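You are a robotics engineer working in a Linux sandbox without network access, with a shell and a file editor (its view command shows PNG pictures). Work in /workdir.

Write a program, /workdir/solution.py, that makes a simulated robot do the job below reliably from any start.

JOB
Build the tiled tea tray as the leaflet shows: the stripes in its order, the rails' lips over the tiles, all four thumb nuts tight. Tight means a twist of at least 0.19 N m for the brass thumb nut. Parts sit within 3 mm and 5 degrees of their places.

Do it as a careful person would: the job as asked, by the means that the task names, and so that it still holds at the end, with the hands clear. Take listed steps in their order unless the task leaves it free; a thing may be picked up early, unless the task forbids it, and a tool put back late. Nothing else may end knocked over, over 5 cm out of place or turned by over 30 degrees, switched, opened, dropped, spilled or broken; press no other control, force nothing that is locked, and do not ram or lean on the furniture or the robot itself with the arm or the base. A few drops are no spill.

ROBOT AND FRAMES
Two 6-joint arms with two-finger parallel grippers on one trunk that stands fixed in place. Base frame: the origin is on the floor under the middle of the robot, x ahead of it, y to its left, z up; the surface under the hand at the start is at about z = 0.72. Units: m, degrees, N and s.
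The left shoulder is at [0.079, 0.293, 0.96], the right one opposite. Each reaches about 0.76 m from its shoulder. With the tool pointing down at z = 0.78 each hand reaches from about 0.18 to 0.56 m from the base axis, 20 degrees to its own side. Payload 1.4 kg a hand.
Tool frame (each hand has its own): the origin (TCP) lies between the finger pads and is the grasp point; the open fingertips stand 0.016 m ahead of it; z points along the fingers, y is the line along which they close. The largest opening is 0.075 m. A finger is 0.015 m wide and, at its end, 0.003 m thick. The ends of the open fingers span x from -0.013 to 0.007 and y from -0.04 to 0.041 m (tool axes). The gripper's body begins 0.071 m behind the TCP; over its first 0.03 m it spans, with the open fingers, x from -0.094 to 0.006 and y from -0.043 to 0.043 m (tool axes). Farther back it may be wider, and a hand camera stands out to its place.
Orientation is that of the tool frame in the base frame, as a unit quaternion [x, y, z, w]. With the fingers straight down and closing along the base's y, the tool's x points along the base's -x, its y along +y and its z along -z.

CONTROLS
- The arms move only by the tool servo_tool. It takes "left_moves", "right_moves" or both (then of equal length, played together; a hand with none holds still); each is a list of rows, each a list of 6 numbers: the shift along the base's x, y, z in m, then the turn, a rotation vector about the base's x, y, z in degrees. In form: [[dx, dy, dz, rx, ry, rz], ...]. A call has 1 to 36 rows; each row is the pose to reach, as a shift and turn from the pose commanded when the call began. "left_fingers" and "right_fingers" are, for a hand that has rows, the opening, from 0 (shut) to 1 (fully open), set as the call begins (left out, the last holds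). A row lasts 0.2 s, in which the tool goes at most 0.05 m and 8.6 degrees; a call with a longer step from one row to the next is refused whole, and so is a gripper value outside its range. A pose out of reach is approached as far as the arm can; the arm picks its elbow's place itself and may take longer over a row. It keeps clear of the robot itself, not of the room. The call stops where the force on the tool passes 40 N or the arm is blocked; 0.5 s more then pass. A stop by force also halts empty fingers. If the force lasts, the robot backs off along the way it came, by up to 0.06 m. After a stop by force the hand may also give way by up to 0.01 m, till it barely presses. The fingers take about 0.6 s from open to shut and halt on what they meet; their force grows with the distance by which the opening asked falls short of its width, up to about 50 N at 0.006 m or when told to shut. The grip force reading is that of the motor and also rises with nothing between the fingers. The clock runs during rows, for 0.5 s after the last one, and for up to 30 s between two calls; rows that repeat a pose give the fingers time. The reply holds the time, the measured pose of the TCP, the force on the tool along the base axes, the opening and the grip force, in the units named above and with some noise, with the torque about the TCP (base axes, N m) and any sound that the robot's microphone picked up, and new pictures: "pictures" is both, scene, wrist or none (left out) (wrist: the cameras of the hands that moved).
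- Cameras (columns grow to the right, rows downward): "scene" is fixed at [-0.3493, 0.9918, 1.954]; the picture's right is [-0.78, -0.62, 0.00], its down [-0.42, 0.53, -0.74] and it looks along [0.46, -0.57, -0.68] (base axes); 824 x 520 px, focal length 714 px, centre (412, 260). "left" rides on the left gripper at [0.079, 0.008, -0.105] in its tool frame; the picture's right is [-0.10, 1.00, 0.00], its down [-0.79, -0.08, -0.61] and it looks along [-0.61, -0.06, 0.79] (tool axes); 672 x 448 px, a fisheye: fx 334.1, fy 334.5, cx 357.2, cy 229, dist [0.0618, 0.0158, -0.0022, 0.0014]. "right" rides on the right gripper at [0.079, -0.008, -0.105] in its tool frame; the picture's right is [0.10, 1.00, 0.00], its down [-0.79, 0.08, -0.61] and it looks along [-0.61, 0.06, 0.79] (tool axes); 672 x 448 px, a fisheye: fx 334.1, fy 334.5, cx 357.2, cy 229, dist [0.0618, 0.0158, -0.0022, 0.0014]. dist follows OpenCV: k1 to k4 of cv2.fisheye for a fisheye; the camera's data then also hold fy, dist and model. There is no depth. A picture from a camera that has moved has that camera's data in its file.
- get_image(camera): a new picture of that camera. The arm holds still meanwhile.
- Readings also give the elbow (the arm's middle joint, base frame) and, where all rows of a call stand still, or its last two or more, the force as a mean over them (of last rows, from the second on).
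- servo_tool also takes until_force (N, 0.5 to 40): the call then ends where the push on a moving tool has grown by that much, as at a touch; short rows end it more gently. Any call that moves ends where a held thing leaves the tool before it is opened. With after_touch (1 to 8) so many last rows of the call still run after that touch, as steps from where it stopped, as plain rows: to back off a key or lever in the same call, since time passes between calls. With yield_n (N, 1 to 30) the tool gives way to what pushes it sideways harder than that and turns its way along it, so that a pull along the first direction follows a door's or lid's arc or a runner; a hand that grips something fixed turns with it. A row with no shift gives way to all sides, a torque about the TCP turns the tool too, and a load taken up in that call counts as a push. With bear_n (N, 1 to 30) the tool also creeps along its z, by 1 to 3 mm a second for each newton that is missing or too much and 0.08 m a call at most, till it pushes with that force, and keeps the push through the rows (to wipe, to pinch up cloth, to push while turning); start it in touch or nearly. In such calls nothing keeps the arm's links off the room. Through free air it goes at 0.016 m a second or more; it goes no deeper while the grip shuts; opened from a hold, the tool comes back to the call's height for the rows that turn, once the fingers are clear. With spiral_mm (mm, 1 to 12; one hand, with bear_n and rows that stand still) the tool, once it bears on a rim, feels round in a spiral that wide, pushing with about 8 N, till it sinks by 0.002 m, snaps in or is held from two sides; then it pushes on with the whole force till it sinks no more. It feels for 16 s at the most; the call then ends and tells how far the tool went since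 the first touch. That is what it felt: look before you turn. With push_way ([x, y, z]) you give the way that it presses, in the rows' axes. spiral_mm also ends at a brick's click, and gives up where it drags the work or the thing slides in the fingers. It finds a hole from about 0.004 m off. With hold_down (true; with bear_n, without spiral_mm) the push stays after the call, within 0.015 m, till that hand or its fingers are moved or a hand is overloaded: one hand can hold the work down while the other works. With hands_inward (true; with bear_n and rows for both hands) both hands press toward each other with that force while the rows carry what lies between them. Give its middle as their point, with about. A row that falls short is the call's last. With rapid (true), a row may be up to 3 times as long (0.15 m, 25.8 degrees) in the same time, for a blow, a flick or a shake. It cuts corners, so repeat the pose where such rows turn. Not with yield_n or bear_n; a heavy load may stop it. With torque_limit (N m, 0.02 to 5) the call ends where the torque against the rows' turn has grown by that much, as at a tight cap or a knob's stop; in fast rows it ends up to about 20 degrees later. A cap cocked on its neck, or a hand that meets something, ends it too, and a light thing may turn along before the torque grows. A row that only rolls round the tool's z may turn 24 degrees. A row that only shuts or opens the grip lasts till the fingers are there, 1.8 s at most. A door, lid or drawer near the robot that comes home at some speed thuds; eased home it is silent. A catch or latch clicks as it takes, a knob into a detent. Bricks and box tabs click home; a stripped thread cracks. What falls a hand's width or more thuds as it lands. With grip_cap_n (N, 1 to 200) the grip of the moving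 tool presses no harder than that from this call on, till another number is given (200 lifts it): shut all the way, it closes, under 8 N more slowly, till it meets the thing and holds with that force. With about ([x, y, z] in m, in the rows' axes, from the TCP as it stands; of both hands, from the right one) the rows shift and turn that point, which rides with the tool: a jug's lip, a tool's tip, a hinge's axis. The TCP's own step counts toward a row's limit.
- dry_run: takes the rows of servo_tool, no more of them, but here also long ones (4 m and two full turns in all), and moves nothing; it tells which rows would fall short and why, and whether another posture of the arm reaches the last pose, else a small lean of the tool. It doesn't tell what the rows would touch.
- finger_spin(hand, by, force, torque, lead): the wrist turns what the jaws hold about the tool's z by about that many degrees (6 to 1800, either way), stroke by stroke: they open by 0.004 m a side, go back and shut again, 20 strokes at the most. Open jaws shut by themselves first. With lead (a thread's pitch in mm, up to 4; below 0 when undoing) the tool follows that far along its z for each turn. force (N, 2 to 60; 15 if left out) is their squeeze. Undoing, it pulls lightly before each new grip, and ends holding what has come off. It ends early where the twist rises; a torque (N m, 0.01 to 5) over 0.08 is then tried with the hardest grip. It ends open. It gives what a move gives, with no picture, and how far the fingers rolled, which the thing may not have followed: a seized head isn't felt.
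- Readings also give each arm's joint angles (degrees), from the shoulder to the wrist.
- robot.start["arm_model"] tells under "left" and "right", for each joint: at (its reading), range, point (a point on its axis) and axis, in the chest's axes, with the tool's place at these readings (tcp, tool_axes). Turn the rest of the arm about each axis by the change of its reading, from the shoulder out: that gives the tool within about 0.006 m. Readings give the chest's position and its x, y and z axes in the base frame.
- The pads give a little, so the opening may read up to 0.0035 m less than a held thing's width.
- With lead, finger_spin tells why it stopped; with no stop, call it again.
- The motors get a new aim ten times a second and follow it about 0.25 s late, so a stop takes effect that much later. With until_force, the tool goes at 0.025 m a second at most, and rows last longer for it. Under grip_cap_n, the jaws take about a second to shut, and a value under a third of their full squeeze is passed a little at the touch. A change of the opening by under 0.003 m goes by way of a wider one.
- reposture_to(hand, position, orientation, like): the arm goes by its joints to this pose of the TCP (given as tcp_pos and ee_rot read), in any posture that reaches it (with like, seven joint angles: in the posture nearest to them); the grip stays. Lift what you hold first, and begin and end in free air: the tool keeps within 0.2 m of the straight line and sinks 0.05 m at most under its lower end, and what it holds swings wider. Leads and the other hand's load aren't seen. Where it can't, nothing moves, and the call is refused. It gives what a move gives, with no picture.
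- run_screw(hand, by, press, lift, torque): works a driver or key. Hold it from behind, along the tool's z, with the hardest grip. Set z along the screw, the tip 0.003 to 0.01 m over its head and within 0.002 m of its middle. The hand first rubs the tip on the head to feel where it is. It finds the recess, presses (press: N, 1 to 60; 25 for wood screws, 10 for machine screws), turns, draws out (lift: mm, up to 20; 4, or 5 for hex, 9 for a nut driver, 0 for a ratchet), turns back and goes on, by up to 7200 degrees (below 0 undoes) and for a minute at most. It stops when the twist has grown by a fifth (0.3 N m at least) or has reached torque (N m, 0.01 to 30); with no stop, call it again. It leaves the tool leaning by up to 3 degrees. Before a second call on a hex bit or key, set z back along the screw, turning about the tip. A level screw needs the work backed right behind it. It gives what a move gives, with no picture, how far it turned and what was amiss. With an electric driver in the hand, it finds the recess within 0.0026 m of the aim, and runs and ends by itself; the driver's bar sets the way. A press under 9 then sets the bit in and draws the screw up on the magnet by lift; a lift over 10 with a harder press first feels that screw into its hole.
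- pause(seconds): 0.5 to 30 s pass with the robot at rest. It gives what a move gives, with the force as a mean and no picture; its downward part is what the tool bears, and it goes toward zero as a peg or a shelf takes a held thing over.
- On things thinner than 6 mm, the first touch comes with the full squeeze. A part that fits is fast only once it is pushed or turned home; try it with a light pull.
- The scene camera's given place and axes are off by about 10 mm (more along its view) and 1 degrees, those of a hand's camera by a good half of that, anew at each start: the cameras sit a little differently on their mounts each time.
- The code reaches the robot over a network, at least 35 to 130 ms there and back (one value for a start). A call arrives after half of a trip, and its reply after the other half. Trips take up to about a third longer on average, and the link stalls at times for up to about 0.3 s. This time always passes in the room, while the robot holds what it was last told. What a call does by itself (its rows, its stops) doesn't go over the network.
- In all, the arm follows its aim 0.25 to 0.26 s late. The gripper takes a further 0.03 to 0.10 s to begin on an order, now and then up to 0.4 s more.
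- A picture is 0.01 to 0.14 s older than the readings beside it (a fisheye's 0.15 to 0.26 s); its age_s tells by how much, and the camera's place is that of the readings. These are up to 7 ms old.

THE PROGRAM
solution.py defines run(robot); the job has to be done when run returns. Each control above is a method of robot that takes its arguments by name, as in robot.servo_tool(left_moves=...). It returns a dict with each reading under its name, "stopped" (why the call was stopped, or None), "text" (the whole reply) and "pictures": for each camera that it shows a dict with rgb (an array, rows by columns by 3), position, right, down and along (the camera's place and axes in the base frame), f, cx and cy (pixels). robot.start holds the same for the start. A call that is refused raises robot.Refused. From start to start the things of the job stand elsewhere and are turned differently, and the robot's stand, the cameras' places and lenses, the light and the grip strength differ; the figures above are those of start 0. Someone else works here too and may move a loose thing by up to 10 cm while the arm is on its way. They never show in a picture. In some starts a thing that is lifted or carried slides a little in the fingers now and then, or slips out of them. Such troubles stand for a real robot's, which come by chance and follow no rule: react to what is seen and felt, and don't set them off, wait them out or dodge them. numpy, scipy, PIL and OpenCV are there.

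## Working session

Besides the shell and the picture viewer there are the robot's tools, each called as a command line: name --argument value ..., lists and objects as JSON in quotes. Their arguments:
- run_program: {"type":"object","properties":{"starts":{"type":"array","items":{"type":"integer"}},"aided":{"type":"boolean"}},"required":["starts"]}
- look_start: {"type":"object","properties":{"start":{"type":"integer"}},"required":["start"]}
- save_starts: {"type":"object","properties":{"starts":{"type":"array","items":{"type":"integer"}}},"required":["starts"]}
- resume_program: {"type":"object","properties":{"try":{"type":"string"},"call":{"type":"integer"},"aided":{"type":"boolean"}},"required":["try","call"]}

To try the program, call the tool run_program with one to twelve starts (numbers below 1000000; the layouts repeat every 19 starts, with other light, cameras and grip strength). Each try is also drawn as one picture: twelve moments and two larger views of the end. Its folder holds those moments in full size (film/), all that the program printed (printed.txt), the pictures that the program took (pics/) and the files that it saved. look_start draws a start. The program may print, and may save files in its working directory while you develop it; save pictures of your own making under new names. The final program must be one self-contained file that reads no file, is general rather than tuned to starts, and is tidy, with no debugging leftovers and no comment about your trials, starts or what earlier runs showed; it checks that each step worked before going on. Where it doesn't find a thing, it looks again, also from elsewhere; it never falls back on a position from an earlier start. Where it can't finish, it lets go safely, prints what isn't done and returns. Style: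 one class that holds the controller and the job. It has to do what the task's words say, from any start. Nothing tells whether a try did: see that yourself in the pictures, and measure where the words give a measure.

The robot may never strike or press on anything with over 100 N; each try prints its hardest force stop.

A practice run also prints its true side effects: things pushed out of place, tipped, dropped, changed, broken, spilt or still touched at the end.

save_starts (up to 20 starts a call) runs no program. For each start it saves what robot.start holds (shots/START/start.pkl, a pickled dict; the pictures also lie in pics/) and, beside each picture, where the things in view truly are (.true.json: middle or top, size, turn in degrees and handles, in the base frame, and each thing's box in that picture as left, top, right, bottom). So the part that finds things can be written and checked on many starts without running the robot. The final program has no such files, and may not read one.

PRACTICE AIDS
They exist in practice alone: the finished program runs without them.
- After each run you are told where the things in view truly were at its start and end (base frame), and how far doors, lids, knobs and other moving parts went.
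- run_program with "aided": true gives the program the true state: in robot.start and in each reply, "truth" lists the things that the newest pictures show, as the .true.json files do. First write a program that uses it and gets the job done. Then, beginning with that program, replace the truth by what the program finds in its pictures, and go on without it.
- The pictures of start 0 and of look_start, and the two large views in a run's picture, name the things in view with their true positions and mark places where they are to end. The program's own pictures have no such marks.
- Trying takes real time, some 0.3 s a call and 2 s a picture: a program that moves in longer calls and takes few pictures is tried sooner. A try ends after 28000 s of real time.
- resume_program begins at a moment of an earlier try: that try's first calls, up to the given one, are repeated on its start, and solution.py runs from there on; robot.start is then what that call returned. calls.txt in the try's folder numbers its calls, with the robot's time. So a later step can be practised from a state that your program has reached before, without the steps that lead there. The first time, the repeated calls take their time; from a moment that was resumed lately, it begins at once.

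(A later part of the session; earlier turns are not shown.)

```bash
cd /workdir; cat src/e_touch.py src/g_handling.py
```

```text
# ---------------------------------------------------------------- grips
# A grip is the tool's pose in the part's frame.

GRIP_DEPTH = {'tile': 0.0042, 'rail': 0.0055, 'bar': 0.006, 'nut': 0.0085}
HOVER, PLAY = 0.026, 0.0055


def grip_width(part):
    return part.size[1] + 0.005 * (part.kind == 'rail')


def symmetries(part):
    """The turns after which the part looks the same."""
    return about(2, np.linspace(0, 2 * np.pi, {'rail': 1, 'nut': 24}.get(part.kind, 2), endpoint=False))


def leans(part):
    return part.kind == 'nut' and part.pose[2, 2] < np.cos(6 * DEG)


def grip_at(tip, yaw, tilt, lean=0):
    """The grip with the fingertips at that point; the angles are in degrees."""
    pose = tool_pose(tip, yaw * DEG, tilt * DEG, lean * DEG)
    return pose @ rigid((0, 0, -TIP))


def righting_grips():
    """Grips across the rim of a nut that leans.  It is put down as if held in a less tilted grip,
    which brings it near enough to upright to fall on its boss."""
    for tilt, beyond, limits in itertools.product(range(-72, 81, 6), (0.0035, 0.001), ((-32, 38), (-20, 28))):
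        shown = np.clip(tilt, *limits)
        pose, hold = (grip_at(NUT_MIDDLE * UP, 0, angle) @ rigid((0, 0, beyond)) for angle in (tilt, shown))
        hold = raised(hold, nut_depth(np.cos((tilt - shown) * DEG)) - NUT_MIDDLE)
        yield pose, hold, (shown / 30) ** 2 + ((tilt - shown) / 12) ** 2 + (beyond < 0.002), False


def plain_grips(part):
    """Grips across a part that lies flat.  One that is skew or leans squares the part up as it shuts."""
    reach, best = {'tile': (0.06, -0.02), 'rail': (0.125, -0.105), 'bar': (0.06, -0.025), 'nut': (0, 0)}[part.kind]
    skews = {'tile': (0, -14, 14, -28, 28), 'rail': (0, 180)}.get(part.kind, (0,))
    width, nut = grip_width(part), part.kind == 'nut'
    for tilt, lean, skew in itertools.product(range(-16 * nut, 41, 8), (0, -7, 7, -14, 14), skews):
        slope, straight = width * abs(np.sin(lean * DEG)), lean == 0 and skew % 180 == 0
        if slope < 0.0045:
            depth = GRIP_DEPTH[part.kind] if straight else 0.008
            height = part.size[2] - depth + 0.003 * abs(np.sin(tilt * DEG)) + slope / 2 + PLAY * abs(np.sin(lean * DEG))
            pose, hold = grip_at(height * UP, skew, tilt, lean), grip_at(height * UP, 180 * (skew == 180), tilt)
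            for offset in np.arange(-reach, reach + MM, 0.01):
                shift = rigid((-offset if skew == 180 else offset, (width - part.size[1]) / 2, 0))
                cost = ((offset - best) / 0.04) ** 2 + (tilt / 20) ** 2 + abs(lean) / 6 + abs(wrap(skew, 180)) / 7
                yield shift @ pose, shift @ hold, cost, straight and tilt <= 24 and (part.kind != 'tile' or offset < 0.015)


def grips_on(part):
    """Ways to hold a part: how the fingers come to it, how it then sits in them, what that costs,
    and whether it is square enough to fit the part with."""
    columns = zip(*plain_grips(part), *(righting_grips() if leans(part) else ()))
    return Record(**dict(zip(('poses', 'holds', 'costs', 'square'), map(np.array, columns))))


def some_grips(grips, chosen):
    return Record(poses=grips.poses[chosen], holds=grips.holds[chosen], ends=grips.holds[chosen], costs=grips.costs[chosen])


def hand_points(gap):
    """Points on the hand's lower faces, in the tool's frame: of the fingertips, and of the rest."""
    z = np.r_[TIP:0.003:-0.003, 0.0:-0.066:-0.005]
    thickness, back = np.interp(z, FINGER_Z, FINGER_THICKNESS), np.interp(z, FINGER_Z, FINGER_BACK)
    front = np.full_like(z, FINGER_FRONT)
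    fingers = np.vstack([np.c_[x, side * (gap / 2 + y), z] for side in (-1, 1) for x, y in (
        (front, thickness), (back, 0 * z + MM), ((front + back) / 2, thickness * 0.6))])
    body = ground_grid((-0.094, -0.05), (0.01, 0.051), -0.068, 0.0125).reshape(-1, 3)
    camera = ground_grid((0.03, -0.02), (0.111, 0.021), -0.088, 0.02).reshape(-1, 3)
    return fingers[fingers[:, 2] > 0.002], np.vstack([fingers[fingers[:, 2] <= 0.002], body, camera])


def dip(grip):
    """How a tile in that grip is pitched, its far end on the pocket's floor, so that the fingertips
    stay above its neighbour."""
    far, tips = -np.sign(grip[0, 0]), apply(grip, hand_points(0.0)[0])
    x, _, z = tips[tips[:, 2].argmin()]
    slope = (TILE_HEIGHT + 0.0035 - z) / (TILE_LENGTH / 2 - far * x)
    return nudged(np.eye(4), np.array([0, 0, 0, 0, far * slope, 0]), np.array([far * TILE_LENGTH / 2, 0, 0]))


def hand_clear(tools, gap, things):
    """For a stack of tool poses: whether the hand stays clear of the things and the table."""
    clear = np.ones(len(tools), bool)
    for points, beside, above in zip(hand_points(gap), (0.0012, 0.004), (0.0004, 0.003)):
        if clear.any():
            world = (points @ tools[clear, :3, :3].transpose(0, 2, 1) + tools[clear, None, :3, 3]).reshape(-1, 3)
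            low = world[:, 2] < TABLE + CLUTTER_HEIGHT + above
            free = ~low
            free[low] = world[low, 2] > ground_height(world[low], things, beside) + above
            clear[clear] = free.reshape(-1, len(points)).all(1)
    return clear


def footprint(part, margin=0.0):
    """Points all over the underside of a part, in its frame."""
    half = np.array([part.size[0], grip_width(part)]) / 2 + margin
    xs, ys = (np.linspace(-h, h, int(h / 0.002) + 2) for h in half)
    return np.stack(np.broadcast_arrays(xs[:, None], ys + (grip_width(part) - part.size[1]) / 2, 0.0), -1).reshape(-1, 3)


def level_spot(part, x, y, yaw, things):
    """The pose in which the part would lie level there, with room round it, or None."""
    pose = flat_pose(x, y, 0, yaw)
    spots = footprint(part, 0.009)
    heights = ground_height(apply(pose, spots), things)
    pose[2, 3] = heights.max()
    carried = spots[heights > pose[2, 3] - 0.001, :2]
    needed = np.minimum(part.size[:2] * (0.25, 0.4) + 0.004, 0.06) if part.kind != 'nut' else part.size[:2] / 2
    if (carried.max(0) > needed).all() and (carried.min(0) < -needed).all() and len(carried) > 0.4 * len(spots):
        return pose
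    return None


def push_poses(part, point, way, tip_height):
    """Tool poses, with their costs, in which the shut fingers touch the part's side at that point,
    ready to push it that way."""
    options = list(itertools.product(np.arange(0, 360, 15), (-12, 0, 12, 24, 34), (0, -15, 15, -30, 30, -40, 40, -50, 50)))
    heading = np.arctan2(way[1], way[0])
    poses = np.array([tool_pose((0, 0, 0), heading + yaw * DEG, tilt * DEG, lean * DEG) for yaw, tilt, lean in options])
    fingers = np.vstack(hand_points(0.0))
    fingers = fingers[fingers[:, 2] > -0.03] @ poses[:, :3, :3].transpose(0, 2, 1)
    poses[:, 2, 3] = tip_height - fingers[..., 2].min(1)
    below = fingers[..., 2] + poses[:, None, 2, 3] < point[2] + 0.001
    foremost = fingers[np.arange(len(poses)), np.where(below, fingers @ way, -1).argmax(1)]
    middle = (fingers * below[..., None]).sum(1) / below.sum(1)[:, None]
    poses[:, :2, 3] = (point - middle - ((foremost - middle) @ way)[:, None] * way)[:, :2]
    yaw, tilt, lean = np.array(options).T
    return poses, (tilt / 20) ** 2 + (lean / 20) ** 2 + np.abs(np.sin(2 * yaw * DEG)) + 2 * np.maximum(np.cos(yaw * DEG), 0)


def pushes_on(part, pose, things):
    """Pushes that slide the part along itself, or swing one end round the other, short of the things.
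    Each has its stroke (point, way, distance, height of the fingertips) and the pose that it leads to."""
    def blocked(pose):
        spots = apply(pose, footprint(part, 0.004))
        return (ground_height(spots, things) > spots[:, 2] + 0.003).sum()

    (end, side, top), touching, pushes = part.size * (0.5, 0.5, 1), blocked(pose), []
    turns = about(2, np.arange(0, 360, 30 if part.kind == 'nut' else 180) * DEG)
    for turn, swing in itertools.product(turns, (0,) if part.kind == 'nut' else (0, -1, 1)):
        point, pivot = apply(pose @ turn, [(end - 0.015 * abs(swing), -swing * side, top), (0.005 - end, 0, top)])
        for distance in (0.012, 0.025, 0.04, 0.06, 0.085):
            step = np.r_[0, 0, 0, swing * UP / norm(point - pivot)] if swing else np.r_[unit(pivot - point) * (1, 1, 0), 0, 0, 0]
            motion = nudged(np.eye(4), distance * step, pivot)
            if blocked(motion @ pose) > touching:
                break
            stroke = point, unit(apply(motion, point) - point), distance, point[2] - top + 0.004
            pushes.append(Record(stroke=stroke, pose=motion @ pose))
    return pushes


def nut_grip(yaw, tilt):
    """A grip on a nut that stands on its stud; the angles are in degrees."""
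    return grip_at((NUT_HEIGHT - 0.008 + 0.003 * abs(np.sin(tilt * DEG))) * UP, yaw, tilt)


def longest_run(flags):
    """The slice of the longest stretch of true flags."""
    ends = np.flatnonzero(np.diff(np.r_[0, flags, 0])).reshape(-1, 2)
    return slice(*max(ends, key=np.ptp, default=(0, 0)))


def chances(part, offsets, blur):
    """How likely each of the part's holes goes over its stud, at offsets of (along, across, turn)."""
    across = offsets[..., 1:2] + offsets[..., 2:] * HOLES[part.kind]
    return 1 / (1 + np.exp(np.minimum((np.hypot(offsets[..., :1], across) - CATCH[part.kind]) / blur, 30)))


def possible_errors(grip):
    """Samples of how a held part may truly lie off from where pictures put it: along, across, turn."""
    random = np.random.default_rng(0)
    errors = random.normal(size=(1500, 3)) * (0.7 * MM, 0.55 * MM, 0.25 * DEG) * random.choice((1, 1, 1, 2), (1500, 1))
    errors[:, 1] -= errors[:, 2] * grip[0, 3]
    errors[0] = 0
    return errors

    # ------------------------------------------------------------ looking

    def others(self, *parts):
        """Everything that the hand could meet, apart from those parts."""
        return without(self.things() + self.mats + self.clutter, *parts, *(arm.held for arm in self.arms.values()))

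    def over_board(self, pose, margin=0.0):
        return (np.abs(apply(inverse(self.board.pose), pose[:3, 3])[:2]) < self.board.size[:2] / 2 + margin).all()

    def look(self, arm, reply=None, focus=None, at_board=None, firm=False):
        """Corrects the tool's pose on a picture, and measures the held part and the parts nearby.
        The focus is a part that may lie a few millimetres off; its merit is noted.  A firm look
        keeps close to the last one that wasn't, as it must where the hand's load hides much."""
        reply = reply or self.move(arm, rest=2, picture=True)
        old = self.tool(arm)  #dbg
        arm.fix = arm.sure_fix if firm else np.eye(4)
        view, tool = self.view_of(arm, reply), self.tool(arm)
        if arm.held:
            self.fit_held(arm, view)
            mask_part(view, arm.held)
        if at_board is None:
            at_board = firm or self.over_board(focus.pose if focus else tool, 0.01)
        pivot = np.r_[tool[:2, 3], TABLE + 0.02]
        around = [thing for thing in without(self.things(), arm.held)
                  if norm(thing.pose[:3, 3] - pivot) < 0.2 + thing.size[0] / 2 + (thing is self.board)]
        near = [thing for thing in around if self.over_board(thing.pose) == at_board]
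        anchors = [thing for thing in near if thing.play < 0.5 or not at_board]
        freedom = freedom_of(1, 1, 0.4, 0.12, 0.12, 0.15) if firm else freedom_of(2, 2, 1.2, 0.3, 0.3, 0.4)
        camera = movable(view, freedom, pivot)
        share = register(view, anchors, around, freedom, pivot, 8 if firm else 12)
        if firm and share is not None and share < 0.42:
            dbg('firm look fails', share)  #dbg
            return self.look(arm, at_board=True)
        if at_board and not firm and share is not None:
            self.follow_board(view, camera[3], share, anchors, around, pivot)
        if focus:
            focus.merit = fit_loose([view], focus, self.others(focus), without(around, focus), 2.0, 12)
            settle_part(focus, self.others(focus))
        unsure = [part for part in near if part.play > 0]
        free = [movable(part, part_freedom(part)) for part in unsure]
        polish([view], near, [camera, *free], without(around, *near), (2.0, 1.3, 1.0))
        for part, _, _, before in free:
            if part is not focus and (part.play < 0.5 or clearness([view], part, without(around, part)) < 0.5):
                part.pose = before
        arm.fix = view.pose @ inverse(true_tool(arm.foot, arm.errors, arm.read) @ arm.mount)
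        arm.sure_fix = arm.sure_fix if firm else arm.fix
        if arm.held:
            arm.held.pose = self.tool(arm) @ arm.grip
        dbg_look(self, arm, view, old, focus, around, share, firm)  #dbg
        return view

    def follow_board(self, view, expected, share, anchors, around, pivot):
        """A view that is farther from its expected pose than the arm errs means that the board has slid."""
        random = np.random.default_rng(0)
        for _ in range(8):
            if share < 0.54:
                start = nudged(expected, freedom_of(5, 5, 2, 0.5, 0.5, 1) @ random.normal(size=6), pivot)
                wide = Record(**dict(vars(view), pose=start))
                register(wide, anchors, around, freedom_of(6, 6, 2, 0.5, 0.5, 2), pivot, 30)
                better = register(wide, anchors, around, freedom_of(2, 2, 2, 0.6, 0.6, 0.6), pivot, 6) or 0.0
                dbg('wide register', share, better)  #dbg
                if better > max(share + 0.08, 0.45):
                    view.pose, share = wide.pose, better
        if share < 0.38:
            self.lost = self.board
            raise RuntimeError('the board is not where it was')
        step = difference(expected, view.pose, pivot) * (1, 1, 0, 0, 0, 1)
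        if share > 0.5 and (norm(step[:2]) > 0.004 or abs(step[5]) > DEG):
            dbg('board slid', mmdeg(step))  #dbg
            slide = nudged(np.eye(4), 0.8 * step, pivot)
            view.pose = slide @ view.pose
            self.shift_board(slide)

    def shift_board(self, motion):
        """Notes that the board has moved, with all that lies on it."""
        for thing in [thing for thing in self.things() if self.over_board(thing.pose)]:
            thing.pose = motion @ thing.pose

    def fit_held(self, arm, view):
        """Measures how the held part sits in the fingers: as it was gripped, or else as it has slid."""
        part, tool = arm.held, self.tool(arm)
        pivot, turns, tries = apply(tool, (0, 0, TIP - 0.003)), part.kind != 'nut', []
        for grip, slide, swing, reach in ((arm.first_grip, 1.2, 1.0, 9), (arm.grip, 5.0, 5.0, 24)):
            part.pose = tool @ grip
            shift_to_edges([view], part, [], freedom_of(slide, 0.3, 0.4 * slide, 0, swing, 0.4 * turns, axes=part.pose), reach, pivot)
            freedom = freedom_of(1.2, 0.3, 0.5, 0.2, 0.8, 0.4 * turns, axes=part.pose)
            polish([view], [part], [movable(part, freedom, pivot)])
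            tries.append((clearness([view], part, []) - 0.08 * len(tries), part.pose))
            if tries[0][0] > 0.65:
                break
        part.merit, part.pose = max(tries, key=lambda attempt: attempt[0])
        arm.grip = inverse(tool) @ part.pose

    # ------------------------------------------------------------ planning

    def strain(self, arm, part, pose, grips, opening=None, turns=None):
        """What each grip costs the arm on the part at that pose (infinite where it can't be had), and
        the best turn of the part for it.  With an opening, the hand must also stay clear of things."""
        turns = symmetries(part) if turns is None else turns
        tools = pose @ turns[:, None] @ grips
        room = np.minimum(self.room(arm, tools), self.room(arm, raised(tools, HOVER)) + 3 * DEG)
        roll = self.postures(arm, tools)[0][..., 5]
        costs = np.maximum(1 - room / (12 * DEG), 0) * 2 + (roll / 2) ** 2 + (self.stretch(arm, tools) / (8 * DEG)) ** 2
        costs[room < 1.5 * DEG] = np.inf
        if opening is not None:
            open_to = np.isfinite(costs)
            costs[open_to] += np.where(hand_clear(tools[open_to], opening, self.others(part)), 0, np.inf)
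        return costs.min(0), turns[costs.argmin(0)]

    def carries(self, arm, part, start, goal, grips, careful=True):
        """The cheapest way for the arm to take the part from one pose to another, or None."""
        opening = grip_width(part) + 2 * PLAY if careful else None
        costs, turns = self.strain(arm, part, start, grips.poses, opening)
        good = np.flatnonzero(np.isfinite(costs))
        if not len(good):
            return None
        more, last = self.strain(arm, part, goal, grips.ends[good], opening and opening - PLAY)
        total = grips.costs[good] + costs[good] + more
        best = total.argmin()
        if np.isinf(total[best]):
            return None
        return Record(arm=arm, cost=total[best], turn=turns[good[best]], last=last[best],
                      grip=grips.poses[good[best]], hold=grips.holds[good[best]])

    def cheapest(self, part, start, goal, grips, careful=True):
        plans = [self.carries(arm, part, start, goal, grips, careful) for arm in self.workers]
        return min(filter(None, plans), key=lambda plan: plan.cost, default=None)

    def staging_spots(self, part):
        """Level poses on the board where the part may be put down for a new grip."""
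        things, spots = self.others(part), []
        yaws = (0,) if part.kind == 'nut' else np.arange(0, 2 * np.pi / len(symmetries(part)), 15 * DEG)
        for u, v, yaw in itertools.product(np.arange(-0.1, 0.11, 0.025), (-0.035, 0, 0.035), yaws):
            spot = level_spot(part, *apply(self.board.pose, (u, v, 0))[:2], yaw_of(self.board.pose) + yaw, things)
            if spot is not None and spot[2, 3] < TABLE + FLOOR + TILE_HEIGHT + 0.002:
                spots.append(spot)
        return spots

    def plan_carry(self, part, goal):
        """The next carry on the part's way to the goal: there at once, or to a spot for a new grip."""
        grips = grips_on(part)
        square = some_grips(grips, grips.square)
        if part.kind == 'tile':
            square.ends = np.array([dip(pose) @ pose for pose in square.poses])
        direct = None if leans(part) else self.cheapest(part, part.pose, goal, square)
        if direct:
            direct.spot = None
            if direct.cost < 4.5:
                return direct
        opening = grip_width(part) + 2 * PLAY
        costs = np.min([self.strain(arm, part, part.pose, grips.poses, opening)[0] for arm in self.workers], 0) + grips.costs
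        order = np.argsort(costs)[:min(np.isfinite(costs).sum(), 80)]
        if not len(order):
            return None
        first, routes = some_grips(grips, order), []
        for spot in self.staging_spots(part):
            legs = [self.cheapest(part, part.pose, spot, first, False), self.cheapest(part, spot, goal, square, False)]
            if all(legs):
                routes.append((legs[0].cost + legs[1].cost + 6 * norm((spot - self.board.pose)[:2, 3]), spot))
        for cost, spot in sorted(routes, key=lambda route: route[0])[:20]:
            if direct and direct.cost < cost + 2.5:
                break
            plan = self.cheapest(part, part.pose, spot, first)
            if plan and self.cheapest(part, spot, goal, square):
                plan.spot = spot
                return plan
        return direct

    # ------------------------------------------------------------ picking and putting

    def hover(self, part, plan):
        """Brings the open hand over the part and measures it.  Tells whether the plan still holds."""
        before, goal = part.pose, raised(part.pose @ plan.turn @ plan.grip, HOVER)
        self.look(plan.arm, self.travel(plan.arm, goal, gap=grip_width(part) + 2 * PLAY, rest=3, picture=True), part)
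        if part.merit < 0.35:
            self.lost = part
            raise RuntimeError(f'the {part.kind} is not where it was')
        step = difference(part.pose, before)
        return norm(step[:3]) < 0.007 and norm(step[3:]) < 8 * DEG

    def pick(self, part, plan):
        """Grips the part below the hand as planned, and lifts it clear."""
        arm, width, grasp = plan.arm, grip_width(part), part.pose @ plan.turn @ plan.grip
        self.move(arm, raised(grasp, 0.012), grasp, pace=0.4, rest=2)
        for _ in range(3):
            step = difference(grasp, self.tool(arm))
            if norm(step[:2]) < 0.0015 and abs(step[2]) < 0.0006:
                break
            self.correct(arm, grasp)
        self.move(arm, gap=0, rest=3)
        dbg('gripped', name_of(part), 'gap', arm.gap / MM, 'of', width / MM)  #dbg
        if not width - 0.004 < arm.gap < width + 0.012:
            self.lost = part
            raise RuntimeError(f'the fingers missed the {part.kind}')
        planned = inverse(plan.turn @ plan.grip)
        slip = difference(inverse(self.tool(arm)) @ part.pose, planned) * (1, 0, 1, 0, 1, 0)
        arm.first_grip = nudged(inverse(plan.turn @ plan.hold), slip)
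        arm.held, arm.grip, arm.picked_at, part.place, part.play = part, arm.first_grip, self.tool(arm), None, 1.5
        self.move(arm, raised(self.tool(arm), 0.015), pace=0.25)

    def offer(self, arm, place, height=0.0):
        """The tool's pose that holds the part so high over a place on the board."""
        return raised(self.board.pose @ place @ inverse(arm.grip), height)

    def miss(self, part, place, height=0.0):
        """How far a part is from so high over its place: shifts and turns along its own axes."""
        return difference(inverse(raised(self.board.pose @ place, height)) @ part.pose, np.eye(4))

    def bring(self, arm, place, height):
        """Carries the held part to so high over the place, and looks."""
        self.look(arm, self.travel(arm, self.offer(arm, place, height), rest=3, picture=True), at_board=True)
        if arm.held.merit < 0.25:
            raise RuntimeError(f'the {arm.held.kind} sits askew in the fingers')

    def hold_at(self, arm, place, height, pace=0.3):
        """Takes the held part a short way, to so high over the place, and looks."""
        self.look(arm, self.move(arm, self.offer(arm, place, height), pace=pace, rest=3, picture=True), firm=True)

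    def line_up(self, arm, place, height, tolerances, tries=6):
        """Brings the held part from nearly to just so high over the place.  Tells whether it comes
        within about the tolerances (mm along, across and up)."""
        lever = arm.held.size[0] / 2 * (arm.held.kind != 'nut')
        for index in range(tries + 1):
            off = np.abs(self.miss(arm.held, place, height))
            dbg('line_up', mmdeg(self.miss(arm.held, place, height)))  #dbg
            if (off[:3] + lever * np.array([0, 0.7 * off[5], 0.5 * off[4]]) < np.multiply(tolerances, MM + index * MM / 7)).all():
                return True
            if index == tries or index > 1 and norm(difference(arm.read, arm.command)[:2]) > 0.009:
                return False
            self.look(arm, self.correct(arm, self.offer(arm, place, height), picture=True), firm=True)

    def release(self, arm, place, play=PLAY, rise=HOVER):
        """Lets go over the place, lifts the hand and measures where the part has come to lie."""
        part, arm.held = arm.held, None
        self.move(arm, gap=grip_width(part) + 2 * play, rest=2)
        part.pose = flat_pose(*part.pose[:2, 3], TABLE + place[2, 3], yaw_of(part.pose))
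        here = self.tool(arm)
        reply = self.move(arm, raised(here, 0.008), self.lifted(arm, here, here[2, 3] + rise), pace=0.5, rest=3, picture=True)
        self.look(arm, reply, part, at_board=True)

    def stage(self, arm, place):
        """Lays the held part down on the board; it is let go a little higher if its pose is in doubt."""
        self.look(arm, self.travel(arm, self.offer(arm, place, 0.018), rest=3, picture=True), at_board=True)
        doubt = arm.held.kind == 'nut' or arm.held.merit < 0.3 or self.room(arm, self.offer(arm, place)) < 0
        if doubt:
            arm.grip = arm.first_grip
        self.move(arm, self.offer(arm, place, 0.003 if doubt else 0.0005), pace=0.2, rest=2, may_stop=True)
        self.release(arm, place)

    def advance(self, part, place, height):
        """One step toward holding the part so high over its place on the board.  If it is the last,
        returns the arm and the place, turned as the part will lie."""
        plan = self.plan_carry(part, raised(self.board.pose @ place, height))
        if plan and self.hover(part, plan):
            dbg_plan(part, plan)  #dbg
            turn = plan.last @ inverse(plan.turn)
            self.pick(part, plan)
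            if plan.spot is None:
                return plan.arm, place @ turn
            self.stage(plan.arm, inverse(self.board.pose) @ plan.spot @ turn)
        elif not plan and not self.rake(part):
            around = apply(part.pose, footprint(part, 0.035))
            in_the_way = [other for other in self.parts if other.place is None and other.kind == part.kind
                          and self.remoteness(other) < self.remoteness(part) and ground_height(around, [other]).max() > TABLE]
            if not in_the_way:
                self.lost = part
                raise RuntimeError(f'the {part.kind} is out of reach')
            holding = self.advance(in_the_way[0], place, height)
            if holding:
                self.put_aside(holding[0])
        return None

    def fetch(self, name, place, height=0.0):
        """Gets a part of that kind and colour into a hand, as advance() tells it."""
        for _ in range(10):
            holding = self.advance(self.choose(*name), place, height)
            if holding:
                return holding
        raise RuntimeError(f'no grip on the {name[0]} serves')

    # ------------------------------------------------------------ pushing

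    def ease(self, part, pose, grips):
        """How far from its limits an arm stays in the best grip that it has room for on the part there."""
        tools = (pose @ symmetries(part)[:, None] @ grips).reshape(-1, 4, 4)
        room = np.max([self.room(arm, tools) for arm in self.workers], 0)
        best = np.argsort(-room)[:150]
        clear = hand_clear(tools[best], grip_width(part) + 2 * PLAY, self.others(part))
        return min(room[best[clear]].max(initial=-np.pi), 20 * DEG)

    def rake(self, part):
        """Makes the first of one or two pushes after which the part can be gripped, if there are such."""
        grips, things = grips_on(part).poses, self.others(part)
        needed = max(self.ease(part, part.pose, grips), 0) + 2 * DEG
        firsts = [push for push in pushes_on(part, part.pose, things) if self.plan_push(part, *push.stroke)]
        for routes in (([first] for first in firsts),
                       ([first, second] for first in firsts for second in pushes_on(part, first.pose, things))):
            rated = [(self.ease(part, route[-1].pose, grips) - sum(0.5 * push.stroke[2] for push in route), route)
                     for route in routes]
            for merit, route in sorted(rated, key=lambda pair: -pair[0]):
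                if merit > needed and self.plan_push(part, *route[-1].stroke):
                    dbg('RAKE', name_of(part), where(part.pose), 'ease', merit / DEG, *[where(push.pose) for push in route])  #dbg
                    self.push(part, *route[0].stroke)
                    part.pose = route[0].pose
                    self.find_again(part)
                    return True
        return False

    def plan_push(self, part, point, way, distance, tip_height):
        """The cheapest arm and tool pose with which to push the part from that point, or None."""
        poses, costs = push_poses(part, point, way, tip_height)
        path = [rigid(way * along + UP * up) for along, up in ((-PLAY, 0), (distance, 0), (distance / 2, 0), (-PLAY, 0.016))]
        plans = []
        for arm in self.workers:
            room = np.min([self.room(arm, shift @ poses) for shift in path], 0)
            total = np.where(room > DEG, costs + 2 * np.maximum(1 - room / (12 * DEG), 0), np.inf)
            good = np.argsort(total)[:min(40, np.isfinite(total).sum())]
            for shift in path[:3]:
                good = good[hand_clear(shift @ poses[good], 0.0, self.others(part))]
            plans += [Record(arm=arm, pose=poses[index], cost=total[index]) for index in good[:1]]
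        return min(plans, key=lambda plan: plan.cost, default=None)

    def push(self, part, point, way, distance, tip_height):
        """Pushes a part with the shut fingers; the point is on its upper edge."""
        plan = self.plan_push(part, point, way, distance, tip_height)
        if plan is None:
            raise RuntimeError(f'the fingers can not get at the {part.kind}')
        arm, seen = plan.arm, part.pose
        dbg('PUSH', name_of(part), arm.side, point * 1000, way, distance / MM, 'cost', plan.cost)  #dbg

        def at(along, up=0.0):
            moved = (apply(part.pose @ inverse(seen), point) - point) * (1, 1, 0)
            return rigid(moved + way * along + UP * up) @ plan.pose

        self.look(arm, self.travel(arm, at(-PLAY, 0.016), gap=0, rest=3, picture=True), part)
        self.move(arm, at(-PLAY), pace=0.25, rest=2)
        self.correct(arm, at(-PLAY))
        self.move(arm, at(distance), pace=0.15, rest=2)
        for _ in range(3):
            if difference(at(distance), self.tool(arm))[:3] @ way > MM:
                self.correct(arm, at(distance))
        self.move(arm, at(distance - 0.004), at(distance - 0.006, 0.016), pace=0.3)
```

```bash
cd /workdir; cat src/h_job.py
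```

```text
    # ------------------------------------------------------------ finding lost things

    def views_of(self, place, distance, yaws=(-30, 30), at_board=None):
        """Looks at a place from different sides."""
        arm, views = self.nearest_arm(rigid(place)), []
        for yaw in yaws:
            goal = self.viewpoint(arm, place, yaw * DEG, 12 * DEG, distance)
            if goal is not None:
                reply = self.travel(arm, goal, gap=0, rest=3, picture=True)
                views.append(self.look(arm, reply, at_board=at_board))
        return views

    def search(self, name, last=None):
        """Looks for a missing part: round its last pose, then all over the table.  A find counts for
        less where one has proved false before; a doubtful one serves only if there is no better."""
        way, doubts = -1 if name[0] == 'tile' else 1, []
        places = [] if last is None else [np.r_[last[:2, 3], TABLE]]
        hints = [(name, *place[:2], yaw_of(last)) for place in places]
        places += list(apply(self.board.pose, [(side * u, v, 0) for side in (way, -way) for u, v in (
            (0.33, -0.08), (0.1, 0.2), (0.3, 0.2), (0.44, 0.04), (0.28, 0.06), (0.08, -0.07))]))
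        for place in places:
            views = self.views_of(place, 0.24, at_board=self.over_board(rigid(place), 0.03))
            plan = plan_view(views, rigid(place), (0.24, 0.24))
            found = find_parts(views, plan, self.missing(), self.things(), self.mats, hints) if views else []
            for part in found:
                part.merit -= 0.06 * sum(overlap(part, ghost) > 0.5 for ghost in self.ghosts)
            self.parts += [part for part in found if not doubtful(part)]
            dbg('scan', place * 1000, 'found', *[x for p in found for x in (name_of(p), where(p.pose), p.merit)], 'missing', self.missing())  #dbg
            dbg_save(self, 'scan', views, place)  #dbg
            doubts += [part for part in found if (part.kind, part.colour) == name]
            if not all(map(doubtful, doubts)):
                return
        if not doubts:
            raise RuntimeError(f'a {name[0]} is not to be found')
        self.parts.append(max(doubts, key=lambda part: part.merit))

    def find_again(self, part):
        self.parts = without(self.parts, part)
        self.search((part.kind, part.colour), part.pose)

    def find_board_again(self):
        """Finds the board, with all that lies on it, after it has been moved."""
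        arm = self.nearest_arm(self.board.pose)
        views = [self.develop(shot) for shot in self.photograph(arm, [((0, 0), yaw, 10, 0.33) for yaw in (-35, 35)], None)]
        load = [thing for thing in self.things() if thing is not arm.held and self.over_board(thing.pose)]
        motion = find_moved(views, self.board, load)
        dbg('board again', motion is not None and mmdeg(difference(motion @ self.board.pose, self.board.pose)))  #dbg
        if motion is None:
            raise RuntimeError('the board is not to be found')
        self.shift_board(motion)

    def put_aside(self, arm):
        """Lays the held part on the board, where the arm gets at most easily."""
        part = arm.held
        if part.kind == 'nut' or part.merit < 0.3:
            arm.grip = arm.first_grip
        spots = [spot @ turn for spot in self.staging_spots(part) for turn in symmetries(part)]
        tools = np.array(spots).reshape(-1, 4, 4) @ inverse(arm.grip)
        room = self.room(arm, tools)
        best = np.argsort(-room)[:min(60, (room > 0).sum())]
        best = best[hand_clear(tools[best], grip_width(part) + 2 * PLAY, self.others())]
        if len(best):
            self.stage(arm, inverse(self.board.pose) @ spots[best[0]])
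        else:
            self.put_back(arm)

    def put_back(self, arm):
        """Lays the held part down where it was picked up."""
        self.travel(arm, raised(arm.picked_at, 0.003), rest=3, may_stop=True)
        arm.held = None
        self.withdraw(arm)

    def withdraw(self, arm):
        """Lifts the hand clear, with its load if it still has one."""
        if arm.held and arm.gap < grip_width(arm.held) - 0.006:
            self.lost, arm.held = arm.held, None
        if not arm.parked:
            arm.fix = np.eye(4)
            self.move(arm, gap=0 if arm.held else arm.gap + 0.008, rest=3, grip_cap_n=200, may_stop=True)
            self.move(arm, self.lifted(arm, self.tool(arm), self.safe_height(arm)), pace=0.3)

    def recover(self):
        """After a mishap: lifts and empties the hands, and finds again what fell or was not in its place."""
        for arm in self.workers:
            self.withdraw(arm)
        lost, self.lost = self.lost, None
        if lost is self.board:
            self.find_board_again()
        for arm in self.workers:
            if arm.held:
                self.put_aside(arm)
        if lost and lost is not self.board:
            self.ghosts.append(lost)
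            self.find_again(lost)

    # ------------------------------------------------------------ the tiles

    def fitted(self, kind):
        return [part for part in self.parts if part.kind == kind and part.place is not None]

    def part_at(self, kind, place):
        """The part that has been fitted at the place, or None."""
        return next((part for part in self.fitted(kind) if norm((part.place - place)[:3, 3]) < MM), None)

    def choose(self, kind, colour):
        """The loose part of that kind that is surest, lies highest, or else is nearest to an arm."""
        def best():
            parts = [part for part in self.parts if (part.kind, part.colour) == (kind, colour) and part.place is None]
            return min(parts, default=None, key=lambda part: (
                doubtful(part), self.remoteness(part) - (part.pose[2, 3] > TABLE + FLOOR - MM)))

        if best() is None:
            self.search((kind, colour))
        elif doubtful(best()):
            self.find_again(best())
        return best()

    def inspect(self, parts, spots):
        """Measures parts from two sides of each spot on the board, their heights and tilts too."""
        views = sum((self.views_of(apply(self.board.pose, spot), 0.2, (-35, 35), True) for spot in spots), [])
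        near = [thing for thing in self.things() if self.over_board(thing.pose)]
        for part in parts:
            part.merit = fit_seated(views, part, without(near, part))
        free = [movable(view, freedom_of(1, 1, 1, 0.3, 0.3, 0.3), self.board.pose[:3, 3]) for view in views]
        free += [movable(part, seated_freedom(part)) for part in parts]
        polish(views, near, free, widths=(2, 1.3, 1))
        for part in parts:
            part.merit = clearness(views, part, without(near, part))
            dbg('INSPECT', name_of(part), part.merit, mmdeg(self.miss(part, part.place)))  #dbg
        dbg_save(self, 'inspect', views)  #dbg

    def insert(self, arm, place):
        """No finger fits between two tiles.  So the tile comes down pitched and beside its neighbour,
        slides to its place, and is set against the pocket's far wall; let go, its near end drops in."""
        tile, far = arm.held, -np.sign(inverse(arm.grip)[0, 0])
        crowding = [apply(inverse(self.board.pose) @ other.pose, footprint(other))[:, 0].max()
                    - (place[0, 3] - tile.size[1] / 2) for other in self.fitted('tile')]
        aside, high = 0.0035 + max([0.0] + crowding), 0.0048

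        def pitched(ahead, right=0.0):
            return rigid((right, 0, 0)) @ place @ rigid((far * ahead, 0, 0)) @ dip(inverse(arm.grip))

        def far_end():
            """How far the tile's far lower edge is beyond the pocket's wall, and how high over its floor."""
            x, _, z = apply(inverse(self.board.pose @ place) @ tile.pose, (far * TILE_LENGTH / 2, 0, 0))
            return far * x - TILE_LENGTH / 2 - MM, z

        self.bring(arm, pitched(-0.004, aside), 0.018)
        self.look(arm, self.move(arm, self.offer(arm, pitched(-0.004, aside), high), pace=0.3, rest=3, picture=True), at_board=True)
        for _ in range(3):
            self.line_up(arm, pitched(-0.004), high, (1.5, 0.7, 1.6))
            for _ in range(5):
                if far_end()[1] > 0.0008:
                    self.correct(arm, self.offer(arm, pitched(-0.004), -MM))
                    dbg('down', np.array(far_end()) / MM)  #dbg
            ahead = far * (self.board.pose @ place)[:3, 0] * (0.002 - far_end()[0])
            commands = [rigid(ahead * k / 4) @ arm.command for k in (1, 2, 3, 4, 4)]
            self.look(arm, self.servo(arm, commands, picture=True), firm=True)
            self.line_up(arm, pitched(0.001), 0.0003, (1.4, 0.9, 1.8), 3)
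            dbg('insert', mmdeg(self.miss(tile, pitched(0.001))), np.array(far_end()) / MM)  #dbg
            if far_end()[0] < 0.0014:
                break
        tile.place = place
        self.release(arm, place, 0.003)

    def lay_tile(self, index):
        """Lays a tile in its place, and has a closer look at it unless it plainly lies well."""
        tile = self.part_at('tile', stripe_place(index))
        if tile is None:
            arm, place = self.fetch(('tile', STRIPES[index]), stripe_place(index))
            tile = arm.held
            self.insert(arm, place)
            off, tile.play = self.miss(tile, tile.place), 0.8
            dbg('TILE', index, 'merit', tile.merit, mmdeg(off))  #dbg
            if tile.merit > 0.62 and (np.abs(off[:2]) < (0.002, 0.0016)).all() and tile.pose[2, 2] > 1 - 1e-9:
                return
        self.seat_tiles([tile], [tile.place[:3, 3]])

    def seat_tiles(self, tiles, spots):
        """Sees that the tiles lie flat in the pocket, and pushes down those that ride on an edge."""
        for _ in range(4):
            self.inspect(tiles, spots)
            for tile in tiles:
                if tile.merit < 0.4 or np.abs(self.miss(tile, tile.place)[:2]).max() > 0.012:
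                    self.lost = tile
                    raise RuntimeError('a tile is not in its place')
            riding = [tile for tile in tiles if highest_side(tile)[2] > TABLE + FLOOR + 0.002]
            for tile in without(tiles, *riding):
                tile.pose = flat_pose(*tile.pose[:2, 3], TABLE + FLOOR, yaw_of(tile.pose))
            if not riding:
                return
            for tile in riding:
                foot = highest_side(tile)
                way = unit((tile.pose[:3, 3] - foot) * (1, 1, 0))
                below = ground_height(foot - np.outer((0.002, 0.005, 0.008), way), self.others(tile)).max()
                distance = np.clip(difference(self.board.pose @ tile.place, tile.pose)[:3] @ way, MM, 0.01)
                self.push(tile, foot + TILE_HEIGHT * tile.pose[:3, 2], way, distance + 0.002, below + 0.0025)
                tile.pose = rigid(0.7 * distance * way) @ flat_pose(*tile.pose[:2, 3], TABLE + FLOOR, yaw_of(tile.pose))
        raise RuntimeError('a tile does not lie flat')

    def check_tiles(self):
        tiles = self.fitted('tile')
        self.seat_tiles(tiles, [(-0.07, 0, FLOOR), (0.07, 0, FLOOR)])
        for tile in tiles:
            tile.play = 0.15

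    # ------------------------------------------------------------ the rails, bars and nuts

    def hole_shifts(self, part, place):
        holes = np.outer(HOLES[part.kind], (1, 0, 0))
        return apply(part.pose, holes) - apply(self.board.pose @ place, holes)

    def hole_heights(self, part, place):
        """How high the part's holes are over their seats."""
        return self.hole_shifts(part, place)[:, 2]

    def hole_offsets(self, part, place):
        """How far the part's holes are beside their studs."""
        return norm(self.hole_shifts(part, place)[:, :2])

    def level_over(self, arm, place, height):
        """Holds the part well above its studs, so that it can come straight down on them."""
        self.hold_at(arm, place, height)
        self.line_up(arm, place, height, (2.5, 2.5, 2.5), 3)

    def find_studs(self, arm, place, top, depths):
        """Lets the held part down where its holes most likely meet the studs, till all go over them
        to those depths.  Each miss tells more of where they are.  The studs' tips are top over the seat."""
        part, errors = arm.held, possible_errors(inverse(arm.grip))
        odds = np.ones(len(errors))
        for _ in range(10):
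            options = errors[:300]
            along, across, turn = -options[(chances(part, errors - options[:, None], 0.5 * MM).prod(-1) @ odds).argmax()]
            aim = place @ flat_pose(along, across, 0, turn)
            self.hold_at(arm, aim, top + 0.004)
            if not self.line_up(arm, aim, top + 0.004, (0.7, 0.7, 1.4)) and self.hole_offsets(part, aim).max() > 0.003:
                self.move(arm, raised(self.tool(arm), 0.012), pace=0.2)
                self.level_over(arm, aim, top + 0.014)
                continue
            for depth in depths:
                self.hold_at(arm, aim, top - depth, 0.07)
                over = self.hole_heights(part, place) < top - 0.4 * depth
                dbg('PECK', part.kind, 'aim', np.r_[along / MM, across / MM, turn / DEG], 'at', mmdeg(self.miss(part, place, top)),  #dbg
                    'ends', (self.hole_heights(part, place) - top) / MM, over)  #dbg
                if not over.all():
                    break
            else:
                return aim
            likely = chances(part, errors + self.miss(part, place)[[0, 1, 5]], 0.4 * MM)
            odds *= (0.1 + np.where(over, likely, 1 - likely)).prod(-1)
        raise RuntimeError(f'the {part.kind} does not go over its studs')

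    def thread(self, kind, place):
        """Lowers a rail or a bar over its two studs."""
        part = self.part_at(kind, place)
        if part is None:
            arm, place = self.fetch((kind, None), place)
            part, top = arm.held, STUD_TOP - place[2, 3]
            self.bring(arm, rigid(-0.025 * unit(place[:3, 3] * (1, 1, 0))) @ place, top + 0.014)
            self.level_over(arm, place, top + 0.012)
            aim = self.find_studs(arm, place, top, (0.009, top / 2 + 0.003))
            self.move(arm, self.offer(arm, aim, 0.004), pace=0.1, rest=2)
            part.place = place
            self.release(arm, place, rise=0.04)
            dbg('THREAD end', part.merit, mmdeg(self.miss(part, place)))  #dbg
        self.inspect([part], apply(part.place, np.outer(HOLES[kind], (0.85, 0, 0))))
        off = self.miss(part, part.place)
        if part.merit < 0.35 or norm(off[:2]) > 0.003 or self.hole_heights(part, part.place).max() > 0.003:
            self.lost = part if part.merit < 0.35 else None
            part.place = None
            raise RuntimeError(f'the {kind} is not seated')
        part.pose, part.play = flat_pose(*part.pose[:2, 3], TABLE + place[2, 3], yaw_of(part.pose)), 0.3

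    def set_nut(self, place):
        """Puts a nut on its stud.  A touch beside the hole first tells just how high the stud's tip is."""
        top = STUD_TOP - place[2, 3]
        arm, place = self.fetch(('nut', None), place, top)
        nut = arm.held
        self.bring(arm, place, top + 0.018)
        beside = place @ rigid(0.0052 * unit(arm.grip[1, :3] * (1, 1, 0)))
        self.hold_at(arm, beside, top + 0.004)
        self.hold_at(arm, beside, top - 0.0045, 0.07)
        felt = self.hole_heights(nut, place)[0]
        dbg('NUT reference', (felt - top) / MM, mmdeg(self.miss(nut, beside, top)))  #dbg
        self.move(arm, self.offer(arm, beside, top + 0.004), pace=0.2)
        self.find_studs(arm, place, np.clip(felt, top - 0.0025, top + 0.0025), (0.008,))
        arm.held, nut.place, nut.play = None, place, 0.6
        nut.pose = raised(self.board.pose @ place, self.hole_heights(nut, place)[0] + top - felt)
        self.move(arm, gap=grip_width(nut) + 2 * PLAY, rest=2)

    def plan_stroke(self, nut):
        """The arm, and its grips in the order of the turn, for the longest stroke round the nut."""
        plans = []
        for arm, tilt in itertools.product(self.workers, (15, 8, 22, 0, 30, -8, -15)):
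            outward = nut.pose[:2, 3] - arm.foot[:2, 3]
            yaws = np.arctan2(outward[1], outward[0]) - yaw_of(nut.pose) + np.linspace(80, -80, 17) * DEG
            grips = np.array([nut_grip(yaw / DEG, tilt) for yaw in yaws])
            tools = self.board.pose @ nut.place @ grips
            good = self.room(arm, tools) > 5 * DEG
            good[good] = hand_clear(tools[good], grip_width(nut) + 0.009, self.others(nut))
            plans.append(Record(arm=arm, grips=grips[longest_run(good)], tilt=tilt))
        plan = max(plans, key=lambda plan: len(plan.grips) - abs(plan.tilt - 14) / 8 + 2 * (not plan.arm.parked))
        if len(plan.grips) < 3:
            raise RuntimeError('the nut is out of reach')
        dbg('STROKE', plan.arm.side, plan.tilt, len(plan.grips))  #dbg
        return plan.arm, plan.grips

    def swing(self, arm, nut, goal, gap, **options):
        """Sets the fingers, then takes the hand quickly round the nut to that grip."""
        turn = wrap(yaw_of(nut.pose @ goal) - yaw_of(self.tool(arm)))
        count = int(abs(turn) / (20 * DEG)) + 1
        commands = [self.reading_for(arm, nut.pose @ about(2, turn * (index / count - 1)) @ goal) for index in range(count + 1)]
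        return self.servo(arm, [arm.command] * 2 + commands + commands[-1:], gap, rapid=True, **options)

    def gauge_nut(self, arm, nut, reply):
        """How high the nut on its stud still is over its seat."""
        view = self.look(arm, reply, at_board=True)
        height = self.hole_heights(nut, nut.place)[0]
        nut.merit = clearness([view], nut, [])
        dbg('NUT', nut.merit, mmdeg(self.miss(nut, nut.place))[:3])  #dbg
        nut.pose = raised(self.board.pose @ nut.place, max(height, 0))
        return height

    def twist(self, arm, nut):
        """Turns the hand a step clockwise round the nut.  Returns the torque that it then bears."""
        pivot = self.read_point(arm, nut.pose[:3, 3])
        commands = [nudged(arm.command, np.r_[0, 0, 0, -angle * DEG * UP], pivot) for angle in (3, 6, 6, 6)]
        return self.servo(arm, commands)[f'{arm.side}_moment'][2]

    def twist_tight(self, arm, nut, grips):
        """Turns the nut step by step with a firm grip.  Tells whether it takes enough torque: once
        with the whole margin, or steadily with half of it while the fingers slip."""
        start = nut.pose @ grips[max(len(grips) // 2 - 4, 0)]
        self.move(arm, start, rest=2)
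        self.correct(arm, start)
        idle, spare = np.clip(self.twist(arm, nut), 0.03, 0.12), [-TIGHT]
        self.move(arm, gap=0, grip_cap_n=40, rest=4)
        while len(spare) < min(11, 1.6 * len(grips) - 1) and spare[-1] < TWIST_MARGIN:
            spare.append(self.twist(arm, nut) - idle - TIGHT)
        dbg('TWIST idle', idle, np.array(spare[1:]) * 100 + 19)  #dbg
        self.move(arm, gap=grip_width(nut) + 0.008, grip_cap_n=200, rest=3)
        return spare[-1] >= TWIST_MARGIN or min(spare[-4:]) > TWIST_MARGIN / 2

    def run_down(self, arm, nut, grips):
        """Spins the nut with a light grip till it resists or sinks no more, then twists it tight."""
        heights, resists = [], False
        for _ in range(MOST_STROKES):
            reply = self.swing(arm, nut, grips[0], grip_width(nut) + 0.008, picture=True)
            heights.append(self.gauge_nut(arm, nut, reply))
            stalled = len(heights) > 4 and np.mean(heights[-5:-3]) - np.mean(heights[-2:]) < 0.0003
            if (resists or stalled) and heights[-1] < 0.003:
                resists = False
                if self.twist_tight(arm, nut, grips):
                    return
                heights = heights[-1:]
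            else:
                goal = raised(grips[-1], -0.0015 * (len(heights) < 4 and heights[-1] > 0.003))
                resists = self.swing(arm, nut, goal, 0.018, grip_cap_n=16, torque_limit=0.1, may_stop=True)['stopped']
        raise RuntimeError('a nut does not get tight')

    def screw(self, place):
        """Sets a nut on its stud and turns it tight."""
        if self.part_at('nut', place) is None:
            self.set_nut(place)
        nut = self.part_at('nut', place)
        arm, grips = self.plan_stroke(nut)
        middle = grips[len(grips) // 2]
        reply = self.travel(arm, raised(nut.pose @ middle, 0.016), gap=grip_width(nut) + 2 * PLAY, rest=3, picture=True)
        self.gauge_nut(arm, nut, reply)
        if nut.merit < 0.3:
            self.lost = nut
            raise RuntimeError('a nut has left its stud')
        self.move(arm, nut.pose @ middle, pace=0.3)
        self.run_down(arm, nut, grips)
        self.gauge_nut(arm, nut, self.move(arm, raised(self.tool(arm), HOVER), pace=0.4, rest=3, picture=True))
        nut.play = 0.3

    # ------------------------------------------------------------ the job

    def steps(self):
        """The leaflet's steps: what each one is, and the method and arguments that do it."""
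        steps = [('the survey of the kit', self.survey)]
        steps += [(f'tile {index + 1}', self.lay_tile, index) for index in range(len(STRIPES))]
        steps += [('the check of the tiles', self.check_tiles)]
        steps += [(f'the {name} rail', self.thread, 'rail', flat_pose(0, v * STUD_V, FRAME_TOP, np.pi * (v > 0)))
                  for name, v in (('front', -1), ('back', 1))]
        steps += [(f'the {name} bar', self.thread, 'bar', flat_pose(u * STUD_U, 0, FRAME_TOP + RAIL_HEIGHT, np.pi / 2))
                  for name, u in (('left', -1), ('right', 1))]
        seats = [flat_pose(u, v, FRAME_TOP + RAIL_HEIGHT + BAR_HEIGHT, 0) for u, v in STUDS]
        return steps + [(f'nut {index + 1}', self.screw, seat) for index, seat in enumerate(seats)]

    def persist(self, step, *arguments):
        """Does a step, and again after each mishap, up to a limit.  Returns the last mishap if all fail."""
        mishap = None
        for _ in range(ATTEMPTS):
            try:
                if mishap:
                    self.recover()
                step(*arguments)
                return None
            except (RuntimeError, self.robot.Refused) as error:
                dbg('TROUBLE', error)  #dbg
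                mishap = error
        return mishap

    def retire(self, arm):
        """Lays down what the hand still holds, and takes it out of the way."""
        self.withdraw(arm)
        if arm.held:
            self.put_back(arm)
        self.park(arm)

    def build(self):
        """Does the job, or as much of it as can be done, and ends with the hands empty and clear."""
        steps = self.steps()
        for index, (_, *step) in enumerate(steps):
            dbg('STEP', index, _)  #dbg
            dbg_save(self, 'step%d' % index)  #dbg
            mishap = self.persist(*step)
            if mishap:
                print(f'Gave up, as {mishap}.  Not done:', ', '.join(name for name, *_ in steps[index:]))
                break
        else:
            print('The tray is built.')
        for arm in self.workers:
            self.lost = None
            if self.persist(self.retire, arm):
                print(f'The {arm.side} hand could not be taken out of the way.')


def run(robot):
    TrayBuilder(robot).build()
```

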